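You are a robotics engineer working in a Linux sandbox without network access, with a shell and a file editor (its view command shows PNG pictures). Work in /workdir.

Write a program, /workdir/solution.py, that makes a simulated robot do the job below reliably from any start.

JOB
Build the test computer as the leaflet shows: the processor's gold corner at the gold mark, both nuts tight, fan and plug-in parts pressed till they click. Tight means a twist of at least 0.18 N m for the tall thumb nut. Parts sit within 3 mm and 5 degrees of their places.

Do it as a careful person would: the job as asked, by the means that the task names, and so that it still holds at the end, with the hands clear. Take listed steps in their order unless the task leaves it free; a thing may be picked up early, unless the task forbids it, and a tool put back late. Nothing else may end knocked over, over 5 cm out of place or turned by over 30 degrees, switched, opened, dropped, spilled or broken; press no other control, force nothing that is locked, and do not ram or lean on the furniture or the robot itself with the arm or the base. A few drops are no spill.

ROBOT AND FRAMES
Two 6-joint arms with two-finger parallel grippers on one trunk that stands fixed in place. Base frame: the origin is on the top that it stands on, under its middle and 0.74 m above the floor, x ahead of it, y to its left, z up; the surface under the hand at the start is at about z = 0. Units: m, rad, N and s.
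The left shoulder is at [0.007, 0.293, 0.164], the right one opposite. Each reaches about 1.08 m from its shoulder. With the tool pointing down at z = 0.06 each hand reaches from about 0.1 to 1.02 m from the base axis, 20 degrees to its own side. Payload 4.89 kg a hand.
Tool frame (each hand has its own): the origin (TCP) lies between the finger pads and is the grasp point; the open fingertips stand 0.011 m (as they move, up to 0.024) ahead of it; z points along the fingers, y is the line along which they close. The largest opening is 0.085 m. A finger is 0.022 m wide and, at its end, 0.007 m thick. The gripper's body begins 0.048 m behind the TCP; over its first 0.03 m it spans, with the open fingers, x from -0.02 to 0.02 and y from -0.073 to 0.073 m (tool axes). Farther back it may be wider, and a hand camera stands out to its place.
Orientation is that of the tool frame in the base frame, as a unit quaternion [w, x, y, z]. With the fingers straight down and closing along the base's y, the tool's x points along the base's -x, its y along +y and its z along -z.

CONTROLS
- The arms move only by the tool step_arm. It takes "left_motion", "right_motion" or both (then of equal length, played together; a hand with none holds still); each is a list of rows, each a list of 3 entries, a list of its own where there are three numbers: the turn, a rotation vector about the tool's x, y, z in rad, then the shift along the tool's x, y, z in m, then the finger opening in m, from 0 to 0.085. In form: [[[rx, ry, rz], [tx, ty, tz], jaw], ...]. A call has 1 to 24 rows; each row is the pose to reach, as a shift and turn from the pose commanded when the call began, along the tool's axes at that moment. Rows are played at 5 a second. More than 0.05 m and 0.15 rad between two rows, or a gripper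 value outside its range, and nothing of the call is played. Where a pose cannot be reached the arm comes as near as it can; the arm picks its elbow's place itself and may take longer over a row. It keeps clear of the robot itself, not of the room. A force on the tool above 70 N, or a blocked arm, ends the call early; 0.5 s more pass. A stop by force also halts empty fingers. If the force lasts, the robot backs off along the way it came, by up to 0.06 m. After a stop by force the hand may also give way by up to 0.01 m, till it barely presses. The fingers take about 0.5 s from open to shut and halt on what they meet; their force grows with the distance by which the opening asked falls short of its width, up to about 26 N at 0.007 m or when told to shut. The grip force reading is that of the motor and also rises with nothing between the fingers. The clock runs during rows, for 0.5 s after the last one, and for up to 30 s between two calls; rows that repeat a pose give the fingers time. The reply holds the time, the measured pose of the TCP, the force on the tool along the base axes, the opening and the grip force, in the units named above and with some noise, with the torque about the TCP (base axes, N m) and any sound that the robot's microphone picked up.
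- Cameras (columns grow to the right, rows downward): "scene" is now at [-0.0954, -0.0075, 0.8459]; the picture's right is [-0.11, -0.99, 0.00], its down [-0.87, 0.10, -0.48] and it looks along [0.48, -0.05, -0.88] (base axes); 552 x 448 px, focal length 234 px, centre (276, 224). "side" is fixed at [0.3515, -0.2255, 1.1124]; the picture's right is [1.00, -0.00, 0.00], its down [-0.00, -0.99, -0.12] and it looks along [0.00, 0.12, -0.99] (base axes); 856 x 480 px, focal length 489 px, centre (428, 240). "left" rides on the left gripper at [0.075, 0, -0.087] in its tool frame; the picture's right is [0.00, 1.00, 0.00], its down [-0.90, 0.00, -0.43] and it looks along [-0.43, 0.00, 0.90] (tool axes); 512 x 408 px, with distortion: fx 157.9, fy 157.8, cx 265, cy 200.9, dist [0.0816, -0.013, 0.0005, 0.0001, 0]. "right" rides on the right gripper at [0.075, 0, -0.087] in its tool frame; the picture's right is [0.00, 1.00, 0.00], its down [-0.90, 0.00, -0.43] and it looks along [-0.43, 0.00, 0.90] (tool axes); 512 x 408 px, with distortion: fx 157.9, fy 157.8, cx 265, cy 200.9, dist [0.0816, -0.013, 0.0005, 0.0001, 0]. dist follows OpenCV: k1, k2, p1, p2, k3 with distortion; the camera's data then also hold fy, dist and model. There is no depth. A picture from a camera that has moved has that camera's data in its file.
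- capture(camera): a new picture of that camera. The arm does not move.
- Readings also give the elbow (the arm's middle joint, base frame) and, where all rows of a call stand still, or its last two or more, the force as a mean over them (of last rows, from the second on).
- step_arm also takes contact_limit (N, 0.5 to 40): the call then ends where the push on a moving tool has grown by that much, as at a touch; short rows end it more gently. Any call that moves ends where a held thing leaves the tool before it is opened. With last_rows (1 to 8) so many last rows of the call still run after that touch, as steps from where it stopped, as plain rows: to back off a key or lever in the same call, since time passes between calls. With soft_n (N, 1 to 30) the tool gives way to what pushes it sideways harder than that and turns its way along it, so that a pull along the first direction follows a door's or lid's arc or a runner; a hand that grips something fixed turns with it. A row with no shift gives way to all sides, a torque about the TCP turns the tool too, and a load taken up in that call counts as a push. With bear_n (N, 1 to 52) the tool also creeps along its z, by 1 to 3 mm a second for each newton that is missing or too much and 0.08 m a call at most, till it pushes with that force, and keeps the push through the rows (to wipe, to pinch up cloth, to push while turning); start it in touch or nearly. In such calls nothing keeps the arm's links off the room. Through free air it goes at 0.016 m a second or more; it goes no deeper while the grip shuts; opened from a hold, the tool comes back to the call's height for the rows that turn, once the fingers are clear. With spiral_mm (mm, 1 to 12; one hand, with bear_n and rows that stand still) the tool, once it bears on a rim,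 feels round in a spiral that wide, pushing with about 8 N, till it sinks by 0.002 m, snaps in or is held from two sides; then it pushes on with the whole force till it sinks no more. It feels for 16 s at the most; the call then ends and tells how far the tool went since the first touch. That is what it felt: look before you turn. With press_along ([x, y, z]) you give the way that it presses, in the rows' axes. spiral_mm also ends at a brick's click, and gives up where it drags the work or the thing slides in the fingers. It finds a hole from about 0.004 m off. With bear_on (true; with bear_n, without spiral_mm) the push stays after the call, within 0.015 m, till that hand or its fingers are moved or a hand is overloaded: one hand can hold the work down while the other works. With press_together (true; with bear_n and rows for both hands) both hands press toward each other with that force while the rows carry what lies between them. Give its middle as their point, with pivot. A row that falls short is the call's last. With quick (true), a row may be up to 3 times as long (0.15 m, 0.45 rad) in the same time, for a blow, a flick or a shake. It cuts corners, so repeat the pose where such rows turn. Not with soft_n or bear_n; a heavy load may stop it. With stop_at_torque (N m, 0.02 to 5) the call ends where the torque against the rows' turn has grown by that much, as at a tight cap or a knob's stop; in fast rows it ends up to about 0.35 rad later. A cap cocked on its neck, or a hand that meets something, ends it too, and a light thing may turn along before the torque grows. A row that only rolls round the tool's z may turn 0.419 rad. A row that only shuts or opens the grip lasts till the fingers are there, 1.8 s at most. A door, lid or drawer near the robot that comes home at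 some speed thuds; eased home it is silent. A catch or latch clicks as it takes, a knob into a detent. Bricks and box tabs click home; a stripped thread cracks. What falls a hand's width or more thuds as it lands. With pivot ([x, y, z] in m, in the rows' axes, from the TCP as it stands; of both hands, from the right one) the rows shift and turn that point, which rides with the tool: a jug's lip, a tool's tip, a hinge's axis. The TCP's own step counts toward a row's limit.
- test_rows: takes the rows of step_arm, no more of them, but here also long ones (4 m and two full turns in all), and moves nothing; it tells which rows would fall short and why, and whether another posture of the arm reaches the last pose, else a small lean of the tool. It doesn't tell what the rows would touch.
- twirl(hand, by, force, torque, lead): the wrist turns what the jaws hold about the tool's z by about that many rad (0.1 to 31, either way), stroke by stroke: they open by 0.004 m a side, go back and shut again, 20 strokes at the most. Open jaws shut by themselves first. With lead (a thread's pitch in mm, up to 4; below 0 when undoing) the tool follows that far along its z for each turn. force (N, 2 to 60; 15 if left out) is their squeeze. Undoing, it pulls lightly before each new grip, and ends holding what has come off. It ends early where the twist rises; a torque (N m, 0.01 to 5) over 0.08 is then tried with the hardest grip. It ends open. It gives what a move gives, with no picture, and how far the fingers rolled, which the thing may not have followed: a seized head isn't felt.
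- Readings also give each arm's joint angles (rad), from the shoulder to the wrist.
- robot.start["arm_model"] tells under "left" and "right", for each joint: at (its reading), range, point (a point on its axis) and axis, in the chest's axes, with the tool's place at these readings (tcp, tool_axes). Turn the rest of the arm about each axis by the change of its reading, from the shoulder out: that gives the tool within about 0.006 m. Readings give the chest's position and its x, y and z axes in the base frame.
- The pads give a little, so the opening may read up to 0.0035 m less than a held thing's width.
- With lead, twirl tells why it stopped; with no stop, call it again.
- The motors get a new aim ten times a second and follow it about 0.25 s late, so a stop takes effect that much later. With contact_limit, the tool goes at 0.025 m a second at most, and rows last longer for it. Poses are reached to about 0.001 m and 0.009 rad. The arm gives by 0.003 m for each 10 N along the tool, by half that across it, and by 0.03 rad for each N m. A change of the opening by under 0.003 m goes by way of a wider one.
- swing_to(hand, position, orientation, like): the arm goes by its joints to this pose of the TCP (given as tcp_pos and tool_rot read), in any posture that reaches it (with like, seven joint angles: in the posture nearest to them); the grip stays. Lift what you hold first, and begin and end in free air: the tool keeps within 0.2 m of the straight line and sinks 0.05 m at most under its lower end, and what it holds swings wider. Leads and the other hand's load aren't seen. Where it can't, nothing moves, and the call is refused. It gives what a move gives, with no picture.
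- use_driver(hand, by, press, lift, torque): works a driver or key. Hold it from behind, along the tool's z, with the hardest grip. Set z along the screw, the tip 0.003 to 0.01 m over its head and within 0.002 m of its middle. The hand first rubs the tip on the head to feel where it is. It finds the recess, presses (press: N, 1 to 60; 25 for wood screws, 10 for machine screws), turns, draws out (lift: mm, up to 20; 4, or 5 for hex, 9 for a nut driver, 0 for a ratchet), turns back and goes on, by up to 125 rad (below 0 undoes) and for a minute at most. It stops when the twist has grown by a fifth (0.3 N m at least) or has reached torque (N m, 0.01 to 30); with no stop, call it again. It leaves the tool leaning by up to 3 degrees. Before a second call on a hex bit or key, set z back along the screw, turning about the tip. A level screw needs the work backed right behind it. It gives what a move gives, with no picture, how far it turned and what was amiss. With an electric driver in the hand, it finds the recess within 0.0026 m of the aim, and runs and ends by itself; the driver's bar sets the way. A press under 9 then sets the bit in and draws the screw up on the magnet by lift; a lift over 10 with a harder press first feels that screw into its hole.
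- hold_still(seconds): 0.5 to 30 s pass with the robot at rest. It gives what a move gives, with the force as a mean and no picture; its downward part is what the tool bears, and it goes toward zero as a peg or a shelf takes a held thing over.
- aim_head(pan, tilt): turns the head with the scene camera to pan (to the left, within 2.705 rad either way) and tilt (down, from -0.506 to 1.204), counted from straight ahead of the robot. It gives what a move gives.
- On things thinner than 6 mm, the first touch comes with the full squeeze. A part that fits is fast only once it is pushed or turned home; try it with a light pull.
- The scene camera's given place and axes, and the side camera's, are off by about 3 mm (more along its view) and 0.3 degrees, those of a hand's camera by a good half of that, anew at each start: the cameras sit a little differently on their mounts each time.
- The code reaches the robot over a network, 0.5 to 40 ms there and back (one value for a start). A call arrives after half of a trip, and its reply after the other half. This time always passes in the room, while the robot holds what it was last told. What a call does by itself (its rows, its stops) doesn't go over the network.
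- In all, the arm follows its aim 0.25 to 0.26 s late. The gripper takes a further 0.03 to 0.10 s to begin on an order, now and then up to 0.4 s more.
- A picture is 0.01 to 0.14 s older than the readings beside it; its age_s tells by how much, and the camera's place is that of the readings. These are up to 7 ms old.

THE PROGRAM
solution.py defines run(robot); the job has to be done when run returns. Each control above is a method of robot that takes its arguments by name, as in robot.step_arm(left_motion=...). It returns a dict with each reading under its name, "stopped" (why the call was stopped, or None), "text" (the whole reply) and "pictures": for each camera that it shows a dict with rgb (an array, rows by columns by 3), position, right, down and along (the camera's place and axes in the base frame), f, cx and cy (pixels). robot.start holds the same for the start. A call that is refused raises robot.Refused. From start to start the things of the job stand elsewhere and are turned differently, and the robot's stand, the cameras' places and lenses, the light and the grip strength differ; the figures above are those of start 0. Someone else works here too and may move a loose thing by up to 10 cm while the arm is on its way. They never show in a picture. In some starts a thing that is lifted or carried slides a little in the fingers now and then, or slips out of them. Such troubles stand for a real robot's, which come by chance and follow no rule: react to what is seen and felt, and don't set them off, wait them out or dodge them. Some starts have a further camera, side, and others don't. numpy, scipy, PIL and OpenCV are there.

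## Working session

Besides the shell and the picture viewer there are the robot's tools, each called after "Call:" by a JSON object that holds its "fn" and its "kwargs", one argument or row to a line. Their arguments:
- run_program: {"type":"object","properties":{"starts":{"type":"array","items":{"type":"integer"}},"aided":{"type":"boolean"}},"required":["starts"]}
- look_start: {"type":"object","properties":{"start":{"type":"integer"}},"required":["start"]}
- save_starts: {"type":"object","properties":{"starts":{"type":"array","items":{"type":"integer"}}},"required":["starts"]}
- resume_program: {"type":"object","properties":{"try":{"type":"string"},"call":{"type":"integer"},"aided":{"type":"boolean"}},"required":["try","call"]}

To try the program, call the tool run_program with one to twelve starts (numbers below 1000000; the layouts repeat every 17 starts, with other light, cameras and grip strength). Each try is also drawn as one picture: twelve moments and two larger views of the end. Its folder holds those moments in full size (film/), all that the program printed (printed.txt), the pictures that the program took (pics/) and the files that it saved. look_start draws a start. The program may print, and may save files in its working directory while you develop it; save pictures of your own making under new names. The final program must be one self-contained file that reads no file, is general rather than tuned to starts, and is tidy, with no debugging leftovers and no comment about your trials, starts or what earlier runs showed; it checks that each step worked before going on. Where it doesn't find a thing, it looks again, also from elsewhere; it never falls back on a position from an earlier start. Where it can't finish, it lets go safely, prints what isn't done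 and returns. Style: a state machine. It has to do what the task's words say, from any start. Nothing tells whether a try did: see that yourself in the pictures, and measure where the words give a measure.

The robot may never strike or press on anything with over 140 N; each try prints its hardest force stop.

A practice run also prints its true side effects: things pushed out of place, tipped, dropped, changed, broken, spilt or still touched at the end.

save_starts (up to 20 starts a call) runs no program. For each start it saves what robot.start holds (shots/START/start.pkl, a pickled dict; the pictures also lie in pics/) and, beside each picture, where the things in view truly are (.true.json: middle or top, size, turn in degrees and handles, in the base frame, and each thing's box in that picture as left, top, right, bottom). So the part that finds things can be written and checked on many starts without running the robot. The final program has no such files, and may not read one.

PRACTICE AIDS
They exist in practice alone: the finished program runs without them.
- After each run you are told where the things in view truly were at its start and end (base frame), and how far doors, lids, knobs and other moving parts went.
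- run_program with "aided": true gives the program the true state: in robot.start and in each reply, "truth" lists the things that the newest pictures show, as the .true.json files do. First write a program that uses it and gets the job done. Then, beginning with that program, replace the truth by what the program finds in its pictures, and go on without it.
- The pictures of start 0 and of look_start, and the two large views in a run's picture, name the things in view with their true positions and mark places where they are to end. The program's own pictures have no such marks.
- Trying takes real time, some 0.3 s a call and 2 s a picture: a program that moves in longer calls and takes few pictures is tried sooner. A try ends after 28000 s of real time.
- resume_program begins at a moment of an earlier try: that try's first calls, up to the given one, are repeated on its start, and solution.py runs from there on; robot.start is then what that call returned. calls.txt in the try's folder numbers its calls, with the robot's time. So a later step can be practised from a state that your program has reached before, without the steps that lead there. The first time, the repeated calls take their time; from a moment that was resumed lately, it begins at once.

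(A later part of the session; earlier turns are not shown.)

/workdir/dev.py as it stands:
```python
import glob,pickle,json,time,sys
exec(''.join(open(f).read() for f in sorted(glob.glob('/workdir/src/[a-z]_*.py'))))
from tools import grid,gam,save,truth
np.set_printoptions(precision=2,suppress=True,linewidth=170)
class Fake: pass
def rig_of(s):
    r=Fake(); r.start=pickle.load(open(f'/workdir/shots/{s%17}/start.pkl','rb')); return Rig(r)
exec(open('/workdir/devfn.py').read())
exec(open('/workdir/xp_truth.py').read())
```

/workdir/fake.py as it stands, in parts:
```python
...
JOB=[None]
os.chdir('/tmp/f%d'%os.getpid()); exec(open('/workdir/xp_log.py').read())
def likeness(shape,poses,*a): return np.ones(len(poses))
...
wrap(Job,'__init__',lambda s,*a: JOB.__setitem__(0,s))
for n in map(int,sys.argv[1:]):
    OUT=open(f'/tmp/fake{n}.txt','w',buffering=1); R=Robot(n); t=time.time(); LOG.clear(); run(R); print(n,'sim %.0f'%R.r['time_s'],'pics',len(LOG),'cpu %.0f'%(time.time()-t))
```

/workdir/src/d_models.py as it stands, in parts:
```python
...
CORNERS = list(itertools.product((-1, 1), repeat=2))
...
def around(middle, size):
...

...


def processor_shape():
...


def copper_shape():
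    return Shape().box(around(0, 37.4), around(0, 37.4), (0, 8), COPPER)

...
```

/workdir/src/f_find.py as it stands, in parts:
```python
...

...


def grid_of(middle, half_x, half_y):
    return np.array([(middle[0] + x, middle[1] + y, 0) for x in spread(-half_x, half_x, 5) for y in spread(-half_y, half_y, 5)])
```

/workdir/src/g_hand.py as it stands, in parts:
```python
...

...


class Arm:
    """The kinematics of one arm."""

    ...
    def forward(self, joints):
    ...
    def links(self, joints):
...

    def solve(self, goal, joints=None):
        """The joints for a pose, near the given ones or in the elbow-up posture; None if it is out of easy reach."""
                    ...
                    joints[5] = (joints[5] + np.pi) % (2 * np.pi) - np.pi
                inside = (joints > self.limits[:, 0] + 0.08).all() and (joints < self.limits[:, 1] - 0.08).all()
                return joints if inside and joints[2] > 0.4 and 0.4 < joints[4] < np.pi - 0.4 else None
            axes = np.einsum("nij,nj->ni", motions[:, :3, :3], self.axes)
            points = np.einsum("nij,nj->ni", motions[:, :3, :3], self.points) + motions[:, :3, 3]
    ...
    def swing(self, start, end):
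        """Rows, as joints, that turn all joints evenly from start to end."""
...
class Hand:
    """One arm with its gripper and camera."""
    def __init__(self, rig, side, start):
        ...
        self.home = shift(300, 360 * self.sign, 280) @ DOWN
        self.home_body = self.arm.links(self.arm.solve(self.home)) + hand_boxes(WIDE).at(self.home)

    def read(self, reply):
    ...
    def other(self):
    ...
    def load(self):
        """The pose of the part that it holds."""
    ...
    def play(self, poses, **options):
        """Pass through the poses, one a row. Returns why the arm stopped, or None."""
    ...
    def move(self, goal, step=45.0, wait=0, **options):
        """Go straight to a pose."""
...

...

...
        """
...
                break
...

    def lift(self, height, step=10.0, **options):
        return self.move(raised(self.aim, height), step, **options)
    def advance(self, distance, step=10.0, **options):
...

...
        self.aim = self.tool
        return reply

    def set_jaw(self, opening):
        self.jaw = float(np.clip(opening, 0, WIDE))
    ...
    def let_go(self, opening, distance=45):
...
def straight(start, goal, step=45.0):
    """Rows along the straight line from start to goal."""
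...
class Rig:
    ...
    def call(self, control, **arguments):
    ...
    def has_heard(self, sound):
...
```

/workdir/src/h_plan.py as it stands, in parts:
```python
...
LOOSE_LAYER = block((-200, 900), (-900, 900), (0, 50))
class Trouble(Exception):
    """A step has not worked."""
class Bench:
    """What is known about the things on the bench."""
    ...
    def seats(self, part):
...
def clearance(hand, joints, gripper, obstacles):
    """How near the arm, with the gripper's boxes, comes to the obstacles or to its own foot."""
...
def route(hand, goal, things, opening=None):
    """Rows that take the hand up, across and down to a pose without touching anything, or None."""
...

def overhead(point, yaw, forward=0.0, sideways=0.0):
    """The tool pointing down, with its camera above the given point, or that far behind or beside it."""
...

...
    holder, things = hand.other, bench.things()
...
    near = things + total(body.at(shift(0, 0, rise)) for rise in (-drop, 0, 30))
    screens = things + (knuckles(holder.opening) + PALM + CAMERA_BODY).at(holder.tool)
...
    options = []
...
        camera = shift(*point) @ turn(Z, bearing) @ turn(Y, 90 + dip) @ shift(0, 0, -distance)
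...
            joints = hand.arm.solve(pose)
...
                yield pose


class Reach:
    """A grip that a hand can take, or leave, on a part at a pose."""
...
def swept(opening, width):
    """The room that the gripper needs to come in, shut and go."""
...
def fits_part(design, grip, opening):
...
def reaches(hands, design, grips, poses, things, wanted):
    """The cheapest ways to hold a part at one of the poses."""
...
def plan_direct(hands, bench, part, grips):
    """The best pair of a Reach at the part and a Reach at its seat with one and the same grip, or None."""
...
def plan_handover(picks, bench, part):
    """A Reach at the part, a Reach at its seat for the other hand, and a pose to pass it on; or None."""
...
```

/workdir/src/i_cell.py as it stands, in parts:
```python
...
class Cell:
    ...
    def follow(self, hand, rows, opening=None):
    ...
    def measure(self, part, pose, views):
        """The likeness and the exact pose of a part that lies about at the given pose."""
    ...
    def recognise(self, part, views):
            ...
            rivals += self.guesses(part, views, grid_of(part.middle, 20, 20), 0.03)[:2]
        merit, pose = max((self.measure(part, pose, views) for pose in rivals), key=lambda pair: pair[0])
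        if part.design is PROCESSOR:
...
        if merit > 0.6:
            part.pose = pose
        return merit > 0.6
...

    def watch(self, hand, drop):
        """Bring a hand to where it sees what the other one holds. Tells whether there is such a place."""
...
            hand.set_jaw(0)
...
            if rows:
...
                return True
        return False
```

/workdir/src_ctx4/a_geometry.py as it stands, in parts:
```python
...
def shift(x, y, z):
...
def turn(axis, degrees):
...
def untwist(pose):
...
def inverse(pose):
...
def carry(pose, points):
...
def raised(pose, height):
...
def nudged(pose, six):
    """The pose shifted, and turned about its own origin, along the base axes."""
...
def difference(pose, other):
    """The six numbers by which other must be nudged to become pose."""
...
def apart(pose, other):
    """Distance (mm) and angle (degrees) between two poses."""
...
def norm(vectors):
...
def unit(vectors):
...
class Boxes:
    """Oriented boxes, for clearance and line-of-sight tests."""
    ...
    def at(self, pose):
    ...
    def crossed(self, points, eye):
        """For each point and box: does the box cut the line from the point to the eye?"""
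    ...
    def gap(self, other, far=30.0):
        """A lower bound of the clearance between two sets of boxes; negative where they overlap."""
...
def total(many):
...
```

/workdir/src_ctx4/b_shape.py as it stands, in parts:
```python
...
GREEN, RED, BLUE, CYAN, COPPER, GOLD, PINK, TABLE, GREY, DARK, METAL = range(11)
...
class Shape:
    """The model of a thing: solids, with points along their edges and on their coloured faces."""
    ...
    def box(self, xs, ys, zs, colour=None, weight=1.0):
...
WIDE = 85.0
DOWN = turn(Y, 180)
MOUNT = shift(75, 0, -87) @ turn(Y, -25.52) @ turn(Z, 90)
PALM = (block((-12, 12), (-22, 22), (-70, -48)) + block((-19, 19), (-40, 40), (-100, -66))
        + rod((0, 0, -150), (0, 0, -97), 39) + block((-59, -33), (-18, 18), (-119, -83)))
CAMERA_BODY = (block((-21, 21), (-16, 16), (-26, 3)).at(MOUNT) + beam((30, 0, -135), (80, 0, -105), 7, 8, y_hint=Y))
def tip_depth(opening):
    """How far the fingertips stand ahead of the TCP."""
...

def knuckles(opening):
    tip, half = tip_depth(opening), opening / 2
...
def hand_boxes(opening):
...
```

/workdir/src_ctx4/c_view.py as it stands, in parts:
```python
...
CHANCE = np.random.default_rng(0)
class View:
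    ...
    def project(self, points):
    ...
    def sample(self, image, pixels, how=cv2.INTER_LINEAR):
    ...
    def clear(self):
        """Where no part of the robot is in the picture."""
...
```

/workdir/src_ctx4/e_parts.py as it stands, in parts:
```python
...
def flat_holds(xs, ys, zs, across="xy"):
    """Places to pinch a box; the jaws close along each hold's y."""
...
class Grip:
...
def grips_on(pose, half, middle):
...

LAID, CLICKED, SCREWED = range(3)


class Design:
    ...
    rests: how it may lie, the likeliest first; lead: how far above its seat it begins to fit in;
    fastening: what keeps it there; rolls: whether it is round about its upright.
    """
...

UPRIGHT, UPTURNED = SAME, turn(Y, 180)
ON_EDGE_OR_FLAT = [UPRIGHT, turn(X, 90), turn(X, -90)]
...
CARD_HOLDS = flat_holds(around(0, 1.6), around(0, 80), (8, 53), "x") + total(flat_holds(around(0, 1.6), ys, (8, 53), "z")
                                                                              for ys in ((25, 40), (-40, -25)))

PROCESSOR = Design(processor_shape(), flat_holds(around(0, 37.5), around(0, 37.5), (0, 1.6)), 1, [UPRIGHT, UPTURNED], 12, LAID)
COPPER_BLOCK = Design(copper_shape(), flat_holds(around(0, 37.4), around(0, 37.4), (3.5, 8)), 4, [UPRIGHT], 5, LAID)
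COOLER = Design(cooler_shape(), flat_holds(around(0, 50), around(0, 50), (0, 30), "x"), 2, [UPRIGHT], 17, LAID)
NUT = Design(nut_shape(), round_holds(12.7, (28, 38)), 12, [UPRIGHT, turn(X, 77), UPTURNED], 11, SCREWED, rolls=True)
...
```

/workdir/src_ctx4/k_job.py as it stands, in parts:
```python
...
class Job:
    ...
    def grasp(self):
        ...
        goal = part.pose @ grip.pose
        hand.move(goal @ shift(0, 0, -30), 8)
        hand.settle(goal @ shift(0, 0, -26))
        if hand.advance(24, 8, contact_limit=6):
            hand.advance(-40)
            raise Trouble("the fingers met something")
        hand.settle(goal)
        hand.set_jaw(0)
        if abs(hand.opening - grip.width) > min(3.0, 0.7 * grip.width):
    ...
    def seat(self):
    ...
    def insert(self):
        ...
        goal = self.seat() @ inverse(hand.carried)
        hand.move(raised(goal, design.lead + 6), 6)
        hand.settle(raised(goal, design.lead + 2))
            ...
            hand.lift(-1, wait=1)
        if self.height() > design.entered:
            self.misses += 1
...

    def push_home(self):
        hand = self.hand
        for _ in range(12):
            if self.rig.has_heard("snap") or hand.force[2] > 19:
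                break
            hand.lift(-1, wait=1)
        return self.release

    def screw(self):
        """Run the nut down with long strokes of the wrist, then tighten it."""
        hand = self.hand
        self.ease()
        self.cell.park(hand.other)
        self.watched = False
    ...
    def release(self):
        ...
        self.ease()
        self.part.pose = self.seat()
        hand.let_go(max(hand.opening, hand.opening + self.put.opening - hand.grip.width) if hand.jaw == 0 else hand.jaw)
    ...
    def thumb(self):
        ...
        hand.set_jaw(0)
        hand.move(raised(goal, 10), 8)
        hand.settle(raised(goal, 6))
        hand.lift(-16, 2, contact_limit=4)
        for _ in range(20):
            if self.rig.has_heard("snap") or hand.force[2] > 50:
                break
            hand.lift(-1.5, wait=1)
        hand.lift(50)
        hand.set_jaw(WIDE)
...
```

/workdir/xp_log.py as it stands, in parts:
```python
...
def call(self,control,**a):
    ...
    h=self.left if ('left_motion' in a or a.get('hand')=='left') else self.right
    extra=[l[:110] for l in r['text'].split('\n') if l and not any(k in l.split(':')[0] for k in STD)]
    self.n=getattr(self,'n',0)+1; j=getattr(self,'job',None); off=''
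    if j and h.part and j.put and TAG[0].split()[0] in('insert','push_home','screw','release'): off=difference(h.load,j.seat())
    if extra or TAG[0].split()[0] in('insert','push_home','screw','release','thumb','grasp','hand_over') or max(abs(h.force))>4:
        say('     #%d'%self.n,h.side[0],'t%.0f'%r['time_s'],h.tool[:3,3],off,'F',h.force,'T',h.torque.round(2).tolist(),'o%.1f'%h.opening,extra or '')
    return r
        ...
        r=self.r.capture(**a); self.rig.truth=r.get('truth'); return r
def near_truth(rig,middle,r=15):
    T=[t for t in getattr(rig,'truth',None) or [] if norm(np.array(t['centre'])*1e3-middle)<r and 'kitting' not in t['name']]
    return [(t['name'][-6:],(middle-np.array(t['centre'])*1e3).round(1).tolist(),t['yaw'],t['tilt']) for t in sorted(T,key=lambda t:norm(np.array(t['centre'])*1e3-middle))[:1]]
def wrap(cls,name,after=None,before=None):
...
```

View /workdir/v/cpu.png

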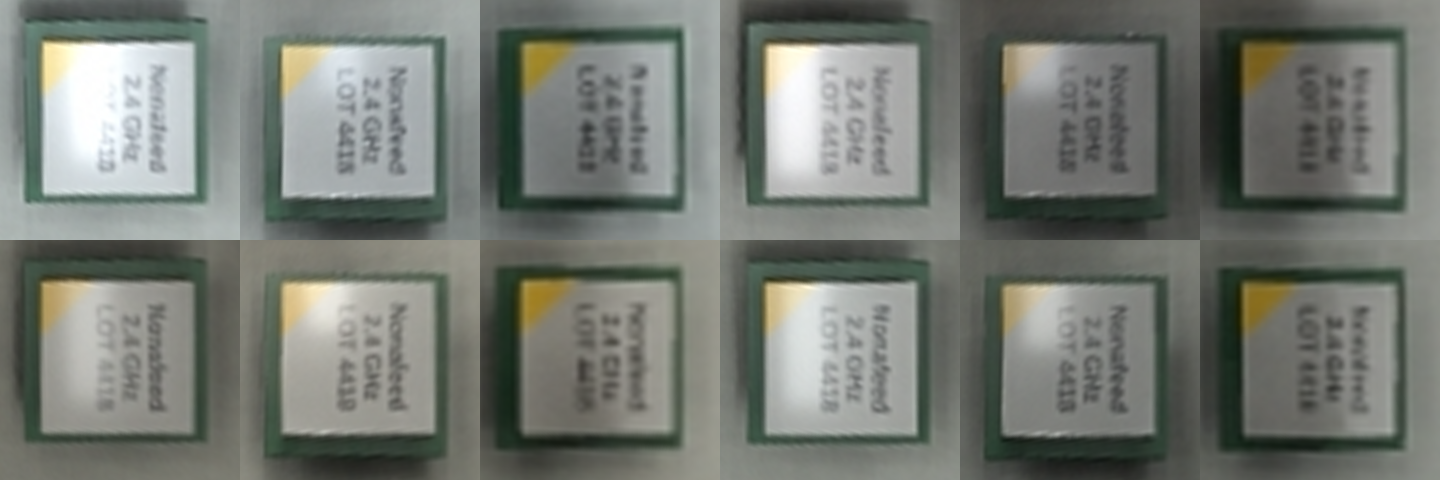

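```bash
cd /workdir && cp -r src src_ctx4 && python3 - <<'E'
def sub(f,a,b):
    s=open(f).read(); assert s.count(a)==1,(f,a,s.count(a)); open(f,'w').write(s.replace(a,b))
def between(f,a,b,new):
    s=open(f).read(); i=s.index(a); j=s.index(b,i); open(f,'w').write(s[:i]+new+s[j:])

# watcher
between('src/h_plan.py','def watchpoints','class Reach','''def watchpoints(hand, bench, drop):
    """Poses from which a hand with shut fingers sees from the side how the other one lowers its load; the best first."""
    holder, things = hand.other, bench.things()
    body, point, size = holder.body(), holder.load[:3, 3], holder.part.design.size
    near = things + total(body.at(shift(0, 0, rise)) for rise in (-drop, 0, 30))
    screens = things + (knuckles(holder.opening) + PALM + CAMERA_BODY).at(holder.tool)
    own = unit(point - (holder.tool @ holder.mount)[:3, 3])
    options = []
    for bearing, dip, distance in itertools.product(range(0, 360, 15), (25, 35, 45), (135, 165, 200)):
        camera = shift(*point) @ turn(Z, bearing) @ turn(Y, 90 + dip) @ shift(0, 0, -distance)
        sight = camera[:3, 2]
        if not screens.crossed(np.array([point]), camera[:3, 3]).any():
            broadside = abs(sight @ holder.load[:3, :3]) @ unit(1 / size)
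            cost = distance / 30 + dip / 40 + 4 * abs(sight @ own) - 2 * broadside - 1.5 * hand.sign * -sight[1]
            for roll, askance in itertools.product(range(0, 360, 45), (15, 32)):
                pose = camera @ turn(Z, roll) @ turn(X, -askance) @ inverse(MOUNT)
                options.append((cost + askance / 40 + 0.008 * apart(pose, hand.aim)[1], pose))
    for _, pose in sorted(options, key=lambda option: option[0]):
        gripper = hand_boxes(0).at(pose)
        if gripper.gap(LOOSE_LAYER) > 6 and gripper.gap(near) > 14:
            joints = hand.arm.solve(pose)
            if joints is not None and clearance(hand, joints, hand_boxes(0), near) > 14:
                yield pose


''')
between('src/i_cell.py','    def watch(self','        return False','''    def watch(self, hand, drop):
        """Bring a hand to where it sees what the other one holds. Tells whether there is such a place."""
        if hand.jaw > 0:
            hand.set_jaw(0)
        for pose in itertools.islice(watchpoints(hand, self.bench, drop), 12):
            rows = route(hand, pose, self.bench.things())
            if rows:
                self.follow(hand, rows)
                return True
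''')
# gold corner
sub('src/i_cell.py','''        if part.design is PROCESSOR:
            rivals = [pose @ turn(Z, angle) for pose in rivals for angle in (0, 90, 180, 270)]
        merit, pose = max((self.measure(part, pose, views) for pose in rivals), key=lambda pair: pair[0])
''','''        merit, pose = max((self.measure(part, pose, views) for pose in rivals), key=lambda pair: pair[0])
        if part.design is PROCESSOR:
            pose = max((pose @ turn(Z, angle) for angle in (0, 90, 180, 270)), key=lambda pose: goldness(carry(pose, GOLD_CORNER), views))
''')
sub('src/f_find.py','def grid_of','''def goldness(points, views):
    colours = [view.sample(view.rgb, view.project(points)).mean(0) / view.hand.white + 0.05 for view in views]
    return sum(np.log(red / blue) for red, _, blue in colours)


def grid_of''')
between('src/d_models.py','def processor_shape','def copper_shape','''GOLD_CORNER = np.array([(-13, 13, 4.8), (-13, 10, 4.8), (-10, 13, 4.8)])


def processor_shape():
    shape = Shape(1.5, 1.5).box(around(0, 37.8), around(0, 37.8), (0, 1.6), GREEN)
    return shape.box(around(0, 30.8), around(0, 30.8), (1.6, 4.8), GREY)


''')
# settle
between('src/g_hand.py','    def settle(self','    def lift(self','''    def settle(self, goal, points, tolerance):
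        """Bring the tool's points to where a pose has them, as seen from above.

        The joints stick and can't make very small steps, so each try begins with a step aside.
        """
        self.move(goal, 8, wait=1)
        errors, here = [], self.arm.forward(self.joints)
        steps = [difference(self.arm.forward(self.joints + np.radians(signs * UNSTICKING)), here) for signs in SIGNS]
        steps = sorted((step for step in steps if 0 < step[2] < 6), key=lambda step: norm(step[:2]))[:6]
        for attempt, step in enumerate(2 * steps):
            if norm((carry(self.tool, points) - carry(goal, points))[:, :2]).max() < tolerance * (1 + attempt / 10):
                break
            errors.append(difference(self.aim, self.tool))
            aim = nudged(goal, np.sum(errors, 0) / (len(errors) + 2))
            self.play([nudged(aim, step)] * 2 + [aim] * 2)

''')
sub('src/g_hand.py','''class Arm:
''','''UNSTICKING = np.array([0.25, 0.25, 0.25, 0.6, 0.6, 0.6])  # degrees by which each joint surely moves
SIGNS = np.array(list(itertools.product((-1, 1), repeat=6)))


class Arm:
''')
sub('src/g_hand.py','''    def set_jaw(self''','''    def bear(self, force, rows=3, **options):
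        """Press straight down with a force. Returns the reply."""
        reply = self.rig.call("step_arm", **{self.side + "_motion": self.rows([self.aim] * rows)},
                              bear_n=force, press_along=(-self.aim[2, :3]).tolist(), **options)
        self.aim = self.tool
        return reply

    def set_jaw(self''')
E
grep -n "settle" src/*.py
```

```text
src/c_view.py:145:    """The change of the numbers for which most points land on an edge, lest each settle on a neighbouring one."""
src/g_hand.py:148:    def settle(self, goal, points, tolerance):
src/k_job.py:130:        hand.settle(goal @ shift(0, 0, -26))
src/k_job.py:134:        hand.settle(goal)
src/k_job.py:167:        taker.settle(goal @ shift(0, 0, -30))
src/k_job.py:171:        taker.settle(goal)
src/k_job.py:239:        hand.settle(raised(goal, design.lead + 2))
src/k_job.py:315:        hand.settle(raised(goal, 6))
```

```bash
cd /workdir && cat > ed.py <<'E'
def sub(f,a,b):
    f='/workdir/'+f; s=open(f).read(); assert s.count(a)==1,(f,a,s.count(a)); open(f,'w').write(s.replace(a,b))
def between(f,a,b,new):
    f='/workdir/'+f; s=open(f).read(); assert s.count(a)==1,(f,a,s.count(a)); i=s.index(a); j=s.index(b,i+1); open(f,'w').write(s[:i]+new+s[j:])
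E
python3 - <<'E'
from ed import *
sub('src/e_parts.py','''LAID, CLICKED, SCREWED = range(3)
''','''def corner_grips(width, depth, cost):
    """Slanted grips on a square plate with only the corners of the fingers, which reach down to the given depth."""
    tool = shift(0, 0, depth) @ DOWN @ turn(Y, 45) @ shift(11, 0, -tip_depth(width))
    return [Grip(turn(Z, yaw) @ tool, width, np.array([0, 0, depth + 2.3]), cost) for yaw in (0, 90, 180, 270)]


LAID, CLICKED, SCREWED = range(3)
''')
between('src/e_parts.py','    fastening: what keeps it there','UPRIGHT, UPTURNED =','''    fastening: what keeps it there; rolls: whether it is round about its upright; special: further grips.
    """

    def __init__(self, shape, holds, turns, rests, lead, fastening, rolls=False, special=()):
        self.shape, self.holds, self.rests, self.lead = shape, holds, rests, lead
        self.fastening, self.rolls, self.special = fastening, rolls, list(special)
        self.entered = 1.8 if fastening == LAID else 7 if fastening == SCREWED else 0.75 * min(lead, 7)
        self.turns = [turn(Z, 360 * k / turns) for k in range(turns)]
        self.middle, self.size = shape.middle, shape.size
        self.foot = np.array([(i, j, 0) for i, j in CORNERS]) * 0.35 * self.size

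    @functools.cached_property
    def grips(self):
        every = [grip for pose, half in zip(self.holds.poses, self.holds.halves) for grip in grips_on(pose, half, self.middle)]
        return sorted(every + self.special, key=lambda grip: grip.cost)


''')
between('src/e_parts.py','PROCESSOR = Design','COOLER = Design','''PROCESSOR_HOLDS = flat_holds(around(0, 37.8), around(0, 37.8), (0, 1.6)) + flat_holds(around(0, 30.8), around(0, 30.8), (1.6, 4.8))

PROCESSOR = Design(processor_shape(), PROCESSOR_HOLDS, 1, [UPRIGHT, UPTURNED], 9, LAID,
                   special=corner_grips(37.8, -2, 1) + corner_grips(30.8, 2.1, 5))
COPPER_BLOCK = Design(copper_shape(), flat_holds(around(0, 37.4), around(0, 37.4), (5.5, 8)), 4, [UPRIGHT], 4, LAID)
''')
sub('src/e_parts.py','''(40, -25)))

PROCESSOR_HOLDS'''.replace('(40','(-40'),'''(-40, -25)))
PROCESSOR_HOLDS''')
sub('src/b_shape.py','''def knuckles(opening):''','''def fingertips(opening):
    return np.array([(11 * i, opening / 2 * j, tip_depth(opening)) for i in (-1, 1) for j in (-1, 1)])


def knuckles(opening):''')
sub('src/k_job.py','''        hand.move(goal @ shift(0, 0, -30), 8)
        hand.settle(goal @ shift(0, 0, -26))
        if hand.advance(24, 8, contact_limit=6):
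            hand.advance(-40)
            raise Trouble("the fingers met something")
        hand.settle(goal)
''','''        hand.settle(goal @ shift(0, 0, -26), fingertips(hand.opening), 0.7)
        if hand.advance(26, 8, wait=1, contact_limit=6) and apart(hand.tool, goal)[0] > 2.5:
            hand.advance(-40)
            raise Trouble("the fingers met something")
''')
sub('src/k_job.py','''        taker.settle(goal @ shift(0, 0, -30))
        if taker.advance(28, 8, contact_limit=6):
            taker.advance(-50)
            raise Trouble("the other hand met something")
        taker.settle(goal)
''','''        taker.settle(goal @ shift(0, 0, -30), fingertips(opening), 0.7)
        if taker.advance(30, 8, wait=1, contact_limit=6):
            taker.advance(-50)
            raise Trouble("the other hand met something")
''')
between('src/k_job.py','        hand.move(raised(goal, design.lead + 6), 6)','        if self.height() > design.entered:','''        hand.settle(raised(goal, design.lead + 2.5), carry(hand.carried, design.foot), 0.5)
        self.rig.heard.clear()
        hand.lift(-design.lead - 6, 2, contact_limit=4)
        self.check_hold()
        hand.bear(5)
        if self.height() > design.entered:
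            hand.bear(10, spiral_mm=3)
''')
between('src/k_job.py','    def push_home','    def screw','''    def push_home(self):
        for force in (14, 20, 26):
            if not self.rig.has_heard("snap"):
                self.hand.bear(force, 5)
        return self.release

''')
sub('src/k_job.py','''        self.ease()
        self.part.pose = self.seat()''','''        self.part.pose = self.seat()''')
between('src/k_job.py','        hand.move(raised(goal, 10), 8)','        hand.lift(50)','''        hand.move(raised(goal, 10), 8)
        hand.lift(-20, 2, contact_limit=4)
        for force in (20, 30, 40, 50):
            if not self.rig.has_heard("snap"):
                hand.bear(force, 5)
''')
# logger
sub('xp_log.py',"off=difference(h.load,j.seat())","off=str(difference(h.load,j.seat()))+str(near_truth(r,carry(h.load,h.part.design.middle),0))")
sub('xp_log.py',"'t%.0f'%r['time_s'],h.tool[:3,3],off,'F',h.force,'T',h.torque.round(2).tolist(),","'t%.0f'%r['time_s'],off or h.tool[:3,3],'F',h.force,{k:v for k,v in a.items() if k in('bear_n','spiral_mm','soft_n')} or '',")
sub('xp_log.py',"""def near_truth(rig,middle,r=15):
    T=[t for t in getattr(rig,'truth',None) or []""","""def near_truth(rig,middle,full=1,r=15):
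    T=[t for t in (rig.get('truth') if isinstance(rig,dict) else getattr(rig,'truth',None)) or []""")
sub('xp_log.py',"return [(t['name'][-6:],(middle-np.array(t['centre'])*1e3).round(1).tolist(),t['yaw'],t['tilt']) for t in sorted(T,key=lambda t:norm(np.array(t['centre'])*1e3-middle))[:1]]",
 "return ''.join(' e-t%s y%d t%d'%(middle-np.array(t['centre'])*1e3,t['yaw'],t['tilt']) for t in sorted(T,key=lambda t:norm(np.array(t['centre'])*1e3-middle))[:1])")
sub('xp_log.py',"extra=[l[:110] for l","extra=[l.replace('the force on the tool changed by as much as was asked; the commanded pose is now the measured one','TOUCH')[:260] for l")
sub('xp_log.py',"'grasp','hand_over') or max","'hand_over') or max")
E
cat > xp4.py <<'E'

PATIENCE=2
def _skip(self):
    for self.hand in self.cell.hands:
        if self.hand.holding:
            try: self.set_down()
            except Trouble: self.hand.let_go(60)
        self.hand.part=None
    self.part.fitted=True
    return self.next_part
Job.give_up=_skip
_settle=Hand.settle
def settle(self,goal,points,tol):
    j=self.rig.job; n=self.rig.n
    if TAG[0].startswith('insert') and j.misses==0 and self.rig.robot.start.get('side_odd',round(j.bench.board[1,3])%2):
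        a=np.random.uniform(0,6.3); goal=shift(1.8*np.cos(a),1.8*np.sin(a),0)@goal; say('    OFFSET')
    _settle(self,goal,points,tol); say('    settled in',self.rig.n-n)
Hand.settle=settle
E
export OMP_NUM_THREADS=1 OPENBLAS_NUM_THREADS=1; (timeout 280 python3 fake.py 7 & timeout 280 python3 fake.py 0; wait); grep -h "\->\|!!\|load" /tmp/fake7.txt | cut -c1-190 | head -40
```

```text
copper block: it is not where it seemed to be
copper block: it is not where it seemed to be
    l w38 o54 c1.0+4.3 tip[0. 8. 6.] z[ 0.   0.7 -0.7] y[ 1. -0.  0.] -> l w38 o54 c1.0+7.4 tip[0. 8. 6.] z[ 0.   0.7 -0.7] y[ 1. -0.  0.] 
    load True [ 0. -0.  0.  0.  0.  0.] ['1.00'] 
!! copper block: it is not where it seemed to be
    l w37 o53 c6.5+1.8 tip[0. 0. 2.] z[ 0.  0. -1.] y[0. 1. 0.] -> l w37 o53 c6.5+4.8 tip[0. 0. 2.] z[ 0.  0. -1.] y[0. 1. 0.] 
    load True [0. 0. 0. 0. 0. 0.] ['1.00', '1.00'] Traceback (most recent call last):
  File "/workdir/fake.py", line 46, in <module>
    OUT=open(f'/tmp/fake{n}.txt','w',buffering=1); R=Robot(n); t=time.time(); LOG.clear(); run(R); print(n,'sim %.0f'%R.r['time_s'],'pics',len(LOG),'cpu %.0f'%(time.time()-t))
                                                                                           ~~~^^^
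  File "<string>", line 66, in run
  File "<string>", line 1725, in run
  File "<string>", line 39, in g
  File "<string>", line 1773, in inspect
  File "<string>", line 1631, in close_views
  File "<string>", line 1509, in look_from
  File "<string>", line 1506, in park
  File "<string>", line 1502, in go
  File "<string>", line 1494, in follow
  File "<string>", line 1100, in play
  File "<string>", line 12, in call
  File "<string>", line 1192, in call
  File "/workdir/fake.py", line 28, in step_arm
    w=(H.grip if H.part else j.pick.grip if TAG[0].startswith('grasp') else j.put.grip).width if jaw==0 else 0
                                                                            ^^^^^^^^^^
AttributeError: 'NoneType' object has no attribute 'grip'
Traceback (most recent call last):
  File "/workdir/fake.py", line 46, in <module>
    OUT=open(f'/tmp/fake{n}.txt','w',buffering=1); R=Robot(n); t=time.time(); LOG.clear(); run(R); print(n,'sim %.0f'%R.r['time_s'],'pics',len(LOG),'cpu %.0f'%(time.time()-t))
                                                                                           ~~~^^^
  File "<string>", line 66, in run
  File "<string>", line 1725, in run
  File "<string>", line 39, in g
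  File "<string>", line 1773, in inspect
  File "<string>", line 1631, in close_views
  File "<string>", line 1509, in look_from
  File "<string>", line 1506, in park
  File "<string>", line 1502, in go
  File "<string>", line 1494, in follow
  File "<string>", line 1100, in play
  File "<string>", line 12, in call
  File "<string>", line 1192, in call
  File "/workdir/fake.py", line 28, in step_arm
    w=(H.grip if H.part else j.pick.grip if TAG[0].startswith('grasp') else j.put.grip).width if jaw==0 else 0
                                                                            ^^^^^^^^^^
AttributeError: 'NoneType' object has no attribute 'grip'
```

```bash
cd /workdir && python3 - <<'E'
from ed import *
sub('fake.py',"else j.put.grip).width if jaw==0 else 0","else j.put.grip).width if jaw==0 and (H.part or TAG[0].startswith(('grasp','hand_over')) and H is (j.hand if TAG[0].startswith('grasp') else j.hand.other)) else 0")
sub('fake.py',"for n in map(int,sys.argv[1:]):","if os.environ.get('X'): exec(open('/workdir/'+os.environ['X']).read())\nfor n in map(int,sys.argv[1:]):")
E
cat > dbg.py <<'E'
_route=route
def route(hand,goal,things,opening=None):
    t=time.time(); r=_route(hand,goal,things,opening)
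    if r is None:
        arm=hand.arm; first,last=arm.solve(hand.aim,hand.joints),arm.solve(goal); say('    NOROUTE',hand.side,untwist(hand.aim),'->',untwist(goal),first,last)
        if last is not None and first is not None:
            gripper=hand.gripper()+(Boxes() if opening is None else hand.gripper(opening)); near=things+hand.other.body()
            say('       ends %.1f %.1f'%(clearance(hand,first,gripper,near),clearance(hand,last,gripper,near)))
            for height in (0,110,150,200,260,330):
                top,over=(raised(p,max(0,height-p[2,3])) for p in (hand.aim,goal)); up,down=arm.solve(top,first),arm.solve(over,last)
                if up is None or down is None: say('       ',height,'ik'); continue
                f=lambda J,o: min(clearance(hand,j,gripper,o) for j in J)
                say('       ',height,'up %.1f across things %.1f other %.1f down %.1f'%(f(arm.swing(first,up),near),f(arm.swing(up,down),things+LOOSE_LAYER),f(arm.swing(up,down),hand.other.body()),f(arm.swing(down,last),near)))
    return r
wrap(Cell,'watch',lambda s,r,t,h,d: say('    watch',r,'%.1fs'%(time.time()-t),(h.aim@MOUNT)[:3,3]-h.other.load[:3,3],h.aim[:3,2]),lambda *a: time.time())
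E
export OMP_NUM_THREADS=1 OPENBLAS_NUM_THREADS=1; (X=dbg.py timeout 60 python3 fake.py 7 & X=dbg.py timeout 60 python3 fake.py 0; wait); grep -v "#\|stock\|measure\|board" /tmp/fake7.txt | cut -c1-210 | head -50
```

```text
The test computer is built.
0 sim 586 pics 116 cpu 31
buzzer: there is no room to take it
buzzer: there is no room to take it
buzzer: there is no room to take it
buzzer: there is no room to take it
buzzer: there is no room to take it
buzzer: there is no room to take it
buzzer: there is no room to take it
buzzer: there is no room to take it
buzzer: there is no room to take it
buzzer: there is no room to take it
buzzer: there is no room to take it
Not done: buzzer, battery, disk drive
7 sim 495 pics 118 cpu 34
    cal 0.80 [330.0, -85.0, 0.0, 0.0, 0.0, 0.0] [[0.0, 0.0, 0.0, 0.0, 0.0, 0.0], [0.0, 0.0, 0.0, 0.0, 0.0, 0.0]]
    l w38 o54 c1.0+4.3 tip[0. 8. 6.] z[ 0.   0.7 -0.7] y[ 1. -0.  0.] -> l w38 o54 c1.0+7.4 tip[0. 8. 6.] z[ 0.   0.7 -0.7] y[ 1. -0.  0.] 
    NOROUTE right [ 300. -360.  280.    0.  180.    0.] -> [312.3 -18.6 127.1 -69.5  85.8  -5.5] [-0.3 -0.7  2.2  1.5  1.6 -0.3] [ 0.8  0.6  2.6  4.5  1.8 -0.7]
       ends 20.0 17.3
        0 up 20.0 across things 2.4 other -91.7 down 17.3
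        110 up 20.0 across things 2.4 other -91.7 down 17.3
        150 up 20.0 across things 20.0 other -102.2 down 17.3
        200 up 20.0 across things 20.0 other -88.7 down 17.3
        260 up 20.0 across things 20.0 other -72.9 down 17.3
        330 up 20.0 across things 20.0 other -49.7 down -2.5
    NOROUTE right [ 300. -360.  280.    0.  180.    0.] -> [324.   -6.2 127.1 -57.9  94.5 -15.5] [-0.3 -0.7  2.2  1.5  1.6 -0.3] [ 1.   0.6  2.5  4.2  2.2 -0.5]
       ends 20.0 20.0
        0 up 20.0 across things 4.0 other -89.0 down 20.0
        110 up 20.0 across things 4.0 other -89.0 down 20.0
        150 up 20.0 across things 20.0 other -81.4 down 20.0
        200 up 20.0 across things 20.0 other -79.9 down 20.0
        260 up 20.0 across things 20.0 other -69.7 down 20.0
        330 up 20.0 across things 20.0 other -49.7 down -13.2
    NOROUTE right [ 300. -360.  280.    0.  180.    0.] -> [337.5  -2.6 130.6 -62.6 103.3 -13.1] [-0.3 -0.7  2.2  1.5  1.6 -0.3] [ 1.   0.4  2.5  3.9  2.1 -0.4]
       ends 20.0 19.2
        0 up 20.0 across things 20.0 other -81.5 down 19.2
        110 up 20.0 across things 20.0 other -81.5 down 19.2
        150 up 20.0 across things 20.0 other -74.0 down 19.2
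        200 up 20.0 across things 20.0 other -76.4 down 19.2
        260 up 20.0 across things 20.0 other -65.4 down -10.5
        330 up 20.0 across things 20.0 other -54.3 down -26.9
    NOROUTE right [ 300. -360.  280.    0.  180.    0.] -> [ 298.1   12.4   81.7 -104.3   75.3  -35. ] [-0.3 -0.7  2.2  1.5  1.6 -0.3] [ 1.   0.5  2.5  3.9  2.1 -1.1]
       ends 20.0 15.9
        0 up 20.0 across things 10.8 other -95.6 down 15.9
        110 up 20.0 across things 20.0 other -83.9 down 15.9
        150 up 20.0 across things 20.0 other -74.0 down 15.9
        200 up 20.0 across things 20.0 other -65.6 down 15.9
        260 up 20.0 across things 20.0 other -59.4 down -8.3
        330 up 20.0 across things 20.0 other -49.0 down -22.8
    NOROUTE right [ 300. -360.  280.    0.  180.    0.] -> [288.7 -32.2 139.8 -69.5  85.8  -5.5] [-0.3 -0.7  2.2  1.5  1.6 -0.3] [ 0.9  0.6  2.7  4.5  1.8 -0.7]
       ends 20.0 20.0
        0 up 20.0 across things 15.0 other -92.4 down 20.0
        110 up 20.0 across things 15.0 other -92.4 down 20.0
        150 up 20.0 across things 20.0 other -95.2 down 20.0
        200 up 20.0 across things 20.0 other -99.6 down 20.0
        260 up 20.0 across things 20.0 other -70.7 down 20.0
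        330 up 20.0 across things 20.0 other -49.7 down 14.0
    NOROUTE right [ 300. -360.  280.    0.  180.    0.] -> [297.7 -13.3 139.8 -57.9  94.5 -15.5] [-0.3 -0.7  2.2  1.5  1.6 -0.3] [ 1.1  0.6  2.5  4.2  2.2 -0.4]
       ends 20.0 20.0
        0 up 20.0 across things 17.3 other -90.3 down 20.0
        110 up 20.0 across things 17.3 other -90.3 down 20.0
        150 up 20.0 across things 20.0 other -86.3 down 20.0
        200 up 20.0 across things 20.0 other -70.8 down 20.0
        260 up 20.0 across things 20.0 other -68.9 down 20.0
        330 up 20.0 across things 20.0 other -48.5 down 4.6
```

```bash
cd /workdir && python3 - <<'E'
from ed import *
between('src/h_plan.py','def route(','def overhead','''def ways_out(hand, pose, joints, gripper, obstacles):
    """Straight ways from a pose into free air, each as the pose and the joints at its end; the shortest first."""
    least = min(8.0, clearance(hand, joints, gripper, obstacles) - 1)
    ways = []
    for back, height in ((0, 0), (0, 110), (0, 150), (0, 200), (60, 0), (0, 260), (100, 200), (0, 330)):
        out = pose @ shift(0, 0, -back)
        out = raised(out, max(0, height - out[2, 3]))
        end = hand.arm.solve(out, joints)
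        if end is not None and all(apart(out, other)[0] > 15 for other, _ in ways):
            if all(clearance(hand, one, gripper, obstacles) > least for one in hand.arm.swing(joints, end)):
                ways.append((out, end))
    return ways


def route(hand, goal, things, opening=None):
    """Rows that take the hand out into free air, across, and in to a pose without touching anything; or None."""
    arm = hand.arm
    first, last = arm.solve(hand.aim, hand.joints), arm.solve(goal)
    if last is None:
        return None
    first = hand.joints if first is None else first
    gripper = hand.gripper() + (Boxes() if opening is None else hand.gripper(opening))
    near = things + hand.other.body()

    def passable(start, end, obstacles=near + LOOSE_LAYER, margin=13.0):
        return all(clearance(hand, joints, gripper, obstacles) > margin for joints in [start] + arm.swing(start, end)[::-1])

    if apart(goal, hand.aim)[0] < 160 and passable(first, last, near, 7.0):
        return [arm.forward(joints) for joints in arm.swing(first, last)[:-1]] + [goal]
    exits, entries = ([way for way in ways_out(hand, pose, joints, gripper, near) if passable(way[1], way[1])]
                      for pose, joints in ((hand.aim, first), (goal, last)))
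    pairs = sorted(itertools.product(exits, entries), key=lambda pair: apart(pair[0][0], hand.aim)[0] + apart(pair[1][0], goal)[0])
    for attempt, ((top, up), (over, down)) in enumerate(itertools.islice(itertools.cycle(pairs), len(pairs) + 120)):
        stops = [up, down]
        if attempt >= len(pairs):
            middle = hand.home_joints + CHANCE.uniform(0, 1) * (up + CHANCE.uniform(0, 1) * (down - up) - hand.home_joints)
            stops.insert(1, middle + CHANCE.normal(size=6) * (0.25, 0.2, 0.2, 0.3, 0.2, 0.3))
        if all(map(arm.allows, stops[1:])) and all(passable(joints, joints) for joints in stops) and all(map(passable, stops, stops[1:])):
            across = [arm.forward(joints) for start, end in zip(stops, stops[1:]) for joints in arm.swing(start, end) + [end]]
            rise = straight(hand.aim, top, 35) + [top] if apart(top, hand.aim)[0] > 1 else []
            sink = [over] + straight(over, goal, 35) if apart(over, goal)[0] > 1 else []
            return rise + across[:-2] + [over] + sink
    return None


''')
sub('src/g_hand.py','''                inside = (joints > self.limits[:, 0] + 0.08).all() and (joints < self.limits[:, 1] - 0.08).all()
                return joints if inside and joints[2] > 0.4 and 0.4 < joints[4] < np.pi - 0.4 else None
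''','''                return joints if self.allows(joints) else None
''')
sub('src/g_hand.py','''    def solve(self, goal, joints=None):''','''    def allows(self, joints):
        inside = (joints > self.limits[:, 0] + 0.08).all() and (joints < self.limits[:, 1] - 0.08).all()
        return inside and joints[2] > 0.4 and 0.4 < joints[4] < np.pi - 0.4

    def solve(self, goal, joints=None):''')
sub('src/g_hand.py','''        self.home_body = self.arm.links(self.arm.solve(self.home)) + hand_boxes(WIDE).at(self.home)''','''        self.home_joints = self.arm.solve(self.home)
        self.home_body = self.arm.links(self.home_joints) + hand_boxes(WIDE).at(self.home)''')
sub('src/h_plan.py','''            cost = distance / 30 + dip / 40 + 4 * abs(sight @ own) - 2 * broadside - 1.5 * hand.sign * -sight[1]
''','''            cost = distance / 30 + dip / 40 + 4 * abs(sight @ own) - 2 * broadside + 1.5 * hand.sign * sight[1]
''')
sub('src/h_plan.py','''        if gripper.gap(LOOSE_LAYER) > 6 and gripper.gap(near) > 14:
''','''        on_own_side = hand.sign * (carry(pose, -200 * Z) - carry(holder.tool, -200 * Z))[1] > 60
        if on_own_side and gripper.gap(LOOSE_LAYER) > 6 and gripper.gap(near) > 14:
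''')
s=open('dbg.py').read(); i=s.index("            for height"); j=s.index("    return r"); s=s[:i]+"            say('       ways',[len(ways_out(hand,p,j,gripper,near)) for p,j in ((hand.aim,first),(goal,last))])\n"+s[j:]; open('dbg.py','w').write(s)
E
cat > s3.py <<'E'
from dev import *
import collections
TR=pickle.load(open('truths.pkl','rb')); CLOSE=pickle.load(open('close.pkl','rb'))
def why(n,k):
    rig=rig_of(n); b=Bench(); from_truth(b,TR[n])
    for p in b.parts:
        if (n,p.name) in CLOSE: p.pose=CLOSE[n,p.name]
    for p in b.parts[:k]: p.pose=b.seats(p)[0]
    part=b.parts[k]; things=b.things(part); D=part.design; print(n,part.name,untwist(part.pose),part.pose[:3,2],'feet',[h.arm.points[0] for h in rig.hands])
    C=collections.Counter()
    for g in D.grips:
        tool=part.pose@g.pose
        if -tool[2,2]<.56: continue
        o=min(WIDE,g.width+6)
        if not fits_part(D,g,o): C['fits']+=1; continue
        r=swept(o,g.width).at(tool).gap(things,far=5.)
        if r<=.3: C['room']+=1; continue
        for h in rig.hands:
            j=h.arm.solve(tool)
            if j is None: C[h.side,'ik']+=1; continue
            if h.arm.solve(raised(tool @ shift(0, 0, -30), 50), j) is None: C[h.side,'ik2']+=1; continue
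            L=h.arm.links(j); F=L[6:]+hand_boxes(o).at(tool); v=(L[2:].gap(things),F.gap(L[:3])-10,(L+F).gap(h.other.home_body)-15)
            C[h.side,'ok' if min(v)>=10 else int(np.argmin(v))]+=1
    print(dict(C)); 
    picks=reaches(rig.hands,D,D.grips,[part.pose],things,150); print(len(picks),plan_direct(rig.hands,b,part,D.grips)[1],plan_handover(picks,b,part)[1])
why(7,11); why(14,11); why(10,2); why(2,11)
E
export OMP_NUM_THREADS=1 OPENBLAS_NUM_THREADS=1; python3 s3.py
```

```text
7 buzzer [209.82 287.41   9.64  91.75  55.59 -95.75] [-0.54 -0.84 -0.01] feet [array([ 60. , 419.9, 164. ]), array([  60. , -420.1,  164. ])]
{'room': 636, ('left', 'ik'): 80, ('right', 'ik'): 39, ('right', 2): 97, ('left', 1): 24, ('left', 'ok'): 36, ('left', 0): 4, ('right', 'ik2'): 4, ('right', 0): 4}
36 inf inf
14 buzzer [185.06 336.76  17.63  29.48  92.25 -51.89] [ 0.62 -0.78 -0.04] feet [array([ 59.9, 420.1, 163.8]), array([  59.9, -419.9,  163.8])]
{'room': 610, ('left', 'ik'): 103, ('right', 2): 126, ('left', 'ok'): 43, ('right', 'ik2'): 16, ('left', 0): 6, ('right', 'ik'): 10}
43 inf inf
10 cooler [  93.     -1.83    0.06   -0.73    0.32 -177.85] [ 0.01 -0.    1.  ] feet [array([ 60. , 420.1, 164. ]), array([  60. , -419.9,  164. ])]
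{'room': 438, ('left', 2): 18, ('right', 'ik'): 18, ('left', 'ik'): 6, ('right', 2): 6}
0 inf inf
2 buzzer [ 79.33 -24.01   8.66  54.43  74.29 -22.48] [ 0.63 -0.77 -0.02] feet [array([ 59.9, 420. , 164. ]), array([  59.9, -420. ,  164. ])]
{'room': 768, ('left', 'ik'): 5, ('right', 'ok'): 31, ('left', 'ok'): 26, ('left', 2): 5, ('right', 'ik'): 5}
57 inf inf
```

```bash
cd /workdir && python3 - <<'E'
from ed import *
sub('src/e_parts.py','''flat_holds(around(0, 50), around(0, 50), (0, 30), "x"), 2''','''flat_holds(around(0, 50), around(0, 50), (0, 30)), 2''')
E
export OMP_NUM_THREADS=1 OPENBLAS_NUM_THREADS=1; (X=dbg.py timeout 200 python3 fake.py 7 10 11 | uniq -c & X=dbg.py timeout 200 python3 fake.py 14 15 2 | uniq -c; wait); grep -h "watch" /tmp/fake7.txt | cut -c1-100; grep -c NOROUTE /tmp/fake{7,10,11,14,15,2}.txt;  grep -v "     #\|stock\|measure\|board" /tmp/fake7.txt | grep -A22 "^inspect buzzer" | cut -c1-210 | head -24
```

```text
     11 buzzer: there is no room to take it
      1 Not done: buzzer, battery, disk drive
      1 14 sim 509 pics 120 cpu 36
     11 buzzer: no free way for the right hand
      1 Not done: buzzer, battery, disk drive
      1 15 sim 502 pics 97 cpu 35
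     12 buzzer: no free way for the right hand
      1 Not done: buzzer, battery, disk drive
      1 2 sim 505 pics 98 cpu 46
      1 copper block: it is not where it seemed to be
     11 buzzer: there is no room to take it
      1 Not done: buzzer, battery, disk drive
      1 7 sim 532 pics 130 cpu 35
      1 fan: no free way for the left hand
     11 buzzer: no free way for the right hand
      1 Not done: buzzer, battery, disk drive
      1 10 sim 534 pics 101 cpu 47
      1 cooler: no free way for the left hand
     12 network card: no free way for the right hand
      1 Not done: network card, buzzer, battery, disk drive
      1 11 sim 460 pics 92 cpu 38
    watch True 0.6s [  90.6 -157.    84.5] [-0.4  0.8 -0.4]
    watch True 0.5s [ 78.2 -78.2  77.4] [-0.5  0.7 -0.6]
    watch True 0.5s [  61.2 -106.    57.1] [-0.4  0.8 -0.4]
    watch True 0.5s [  31.7 -118.2   57.1] [-0.1  0.9 -0.4]
    watch True 0.5s [ -31.7 -118.2   57.1] [ 0.3  0.8 -0.4]
    watch True 0.5s [  61.2 -106.    57.1] [-0.4  0.8 -0.4]
    watch True 0.5s [ 28.6 106.8  77.4] [-0.3 -0.8 -0.6]
    watch True 0.5s [55.3 95.8 77.4] [-0.3 -0.8 -0.6]
    watch True 0.6s [55.3 95.8 77.4] [-0.3 -0.8 -0.6]
    watch True 0.6s [55.3 95.8 77.4] [-0.3 -0.8 -0.6]
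    watch True 0.6s [  38.7 -144.4   69.7] [-0.2  0.9 -0.3]
/tmp/fake7.txt:6
/tmp/fake10.txt:12
/tmp/fake11.txt:13
/tmp/fake14.txt:1
/tmp/fake15.txt:12
/tmp/fake2.txt:12
inspect buzzer #372 t486 real24
plan buzzer #377 t493 real25
    l w17 o33 c10.0+5.7 tip[-2. -1.  3.] z[ 0.7  0.2 -0.7] y[-0.3  1.   0. ] -> - 
approach buzzer #377 t493 real27
grasp buzzer #379 t495 real27
set_down buzzer #383 t500 real27
inspect buzzer #387 t509 real27
plan buzzer #391 t512 real27
!! buzzer: there is no room to take it
recover buzzer #391 t512 real28
inspect buzzer #391 t512 real28
plan buzzer #395 t514 real28
!! buzzer: there is no room to take it
recover buzzer #395 t514 real29
inspect buzzer #395 t514 real29
plan buzzer #399 t516 real29
!! buzzer: there is no room to take it
recover buzzer #399 t516 real29
inspect buzzer #399 t516 real29
plan buzzer #403 t518 real29
!! buzzer: there is no room to take it
recover buzzer #403 t518 real30
inspect buzzer #403 t518 real30
plan buzzer #407 t519 real30
```

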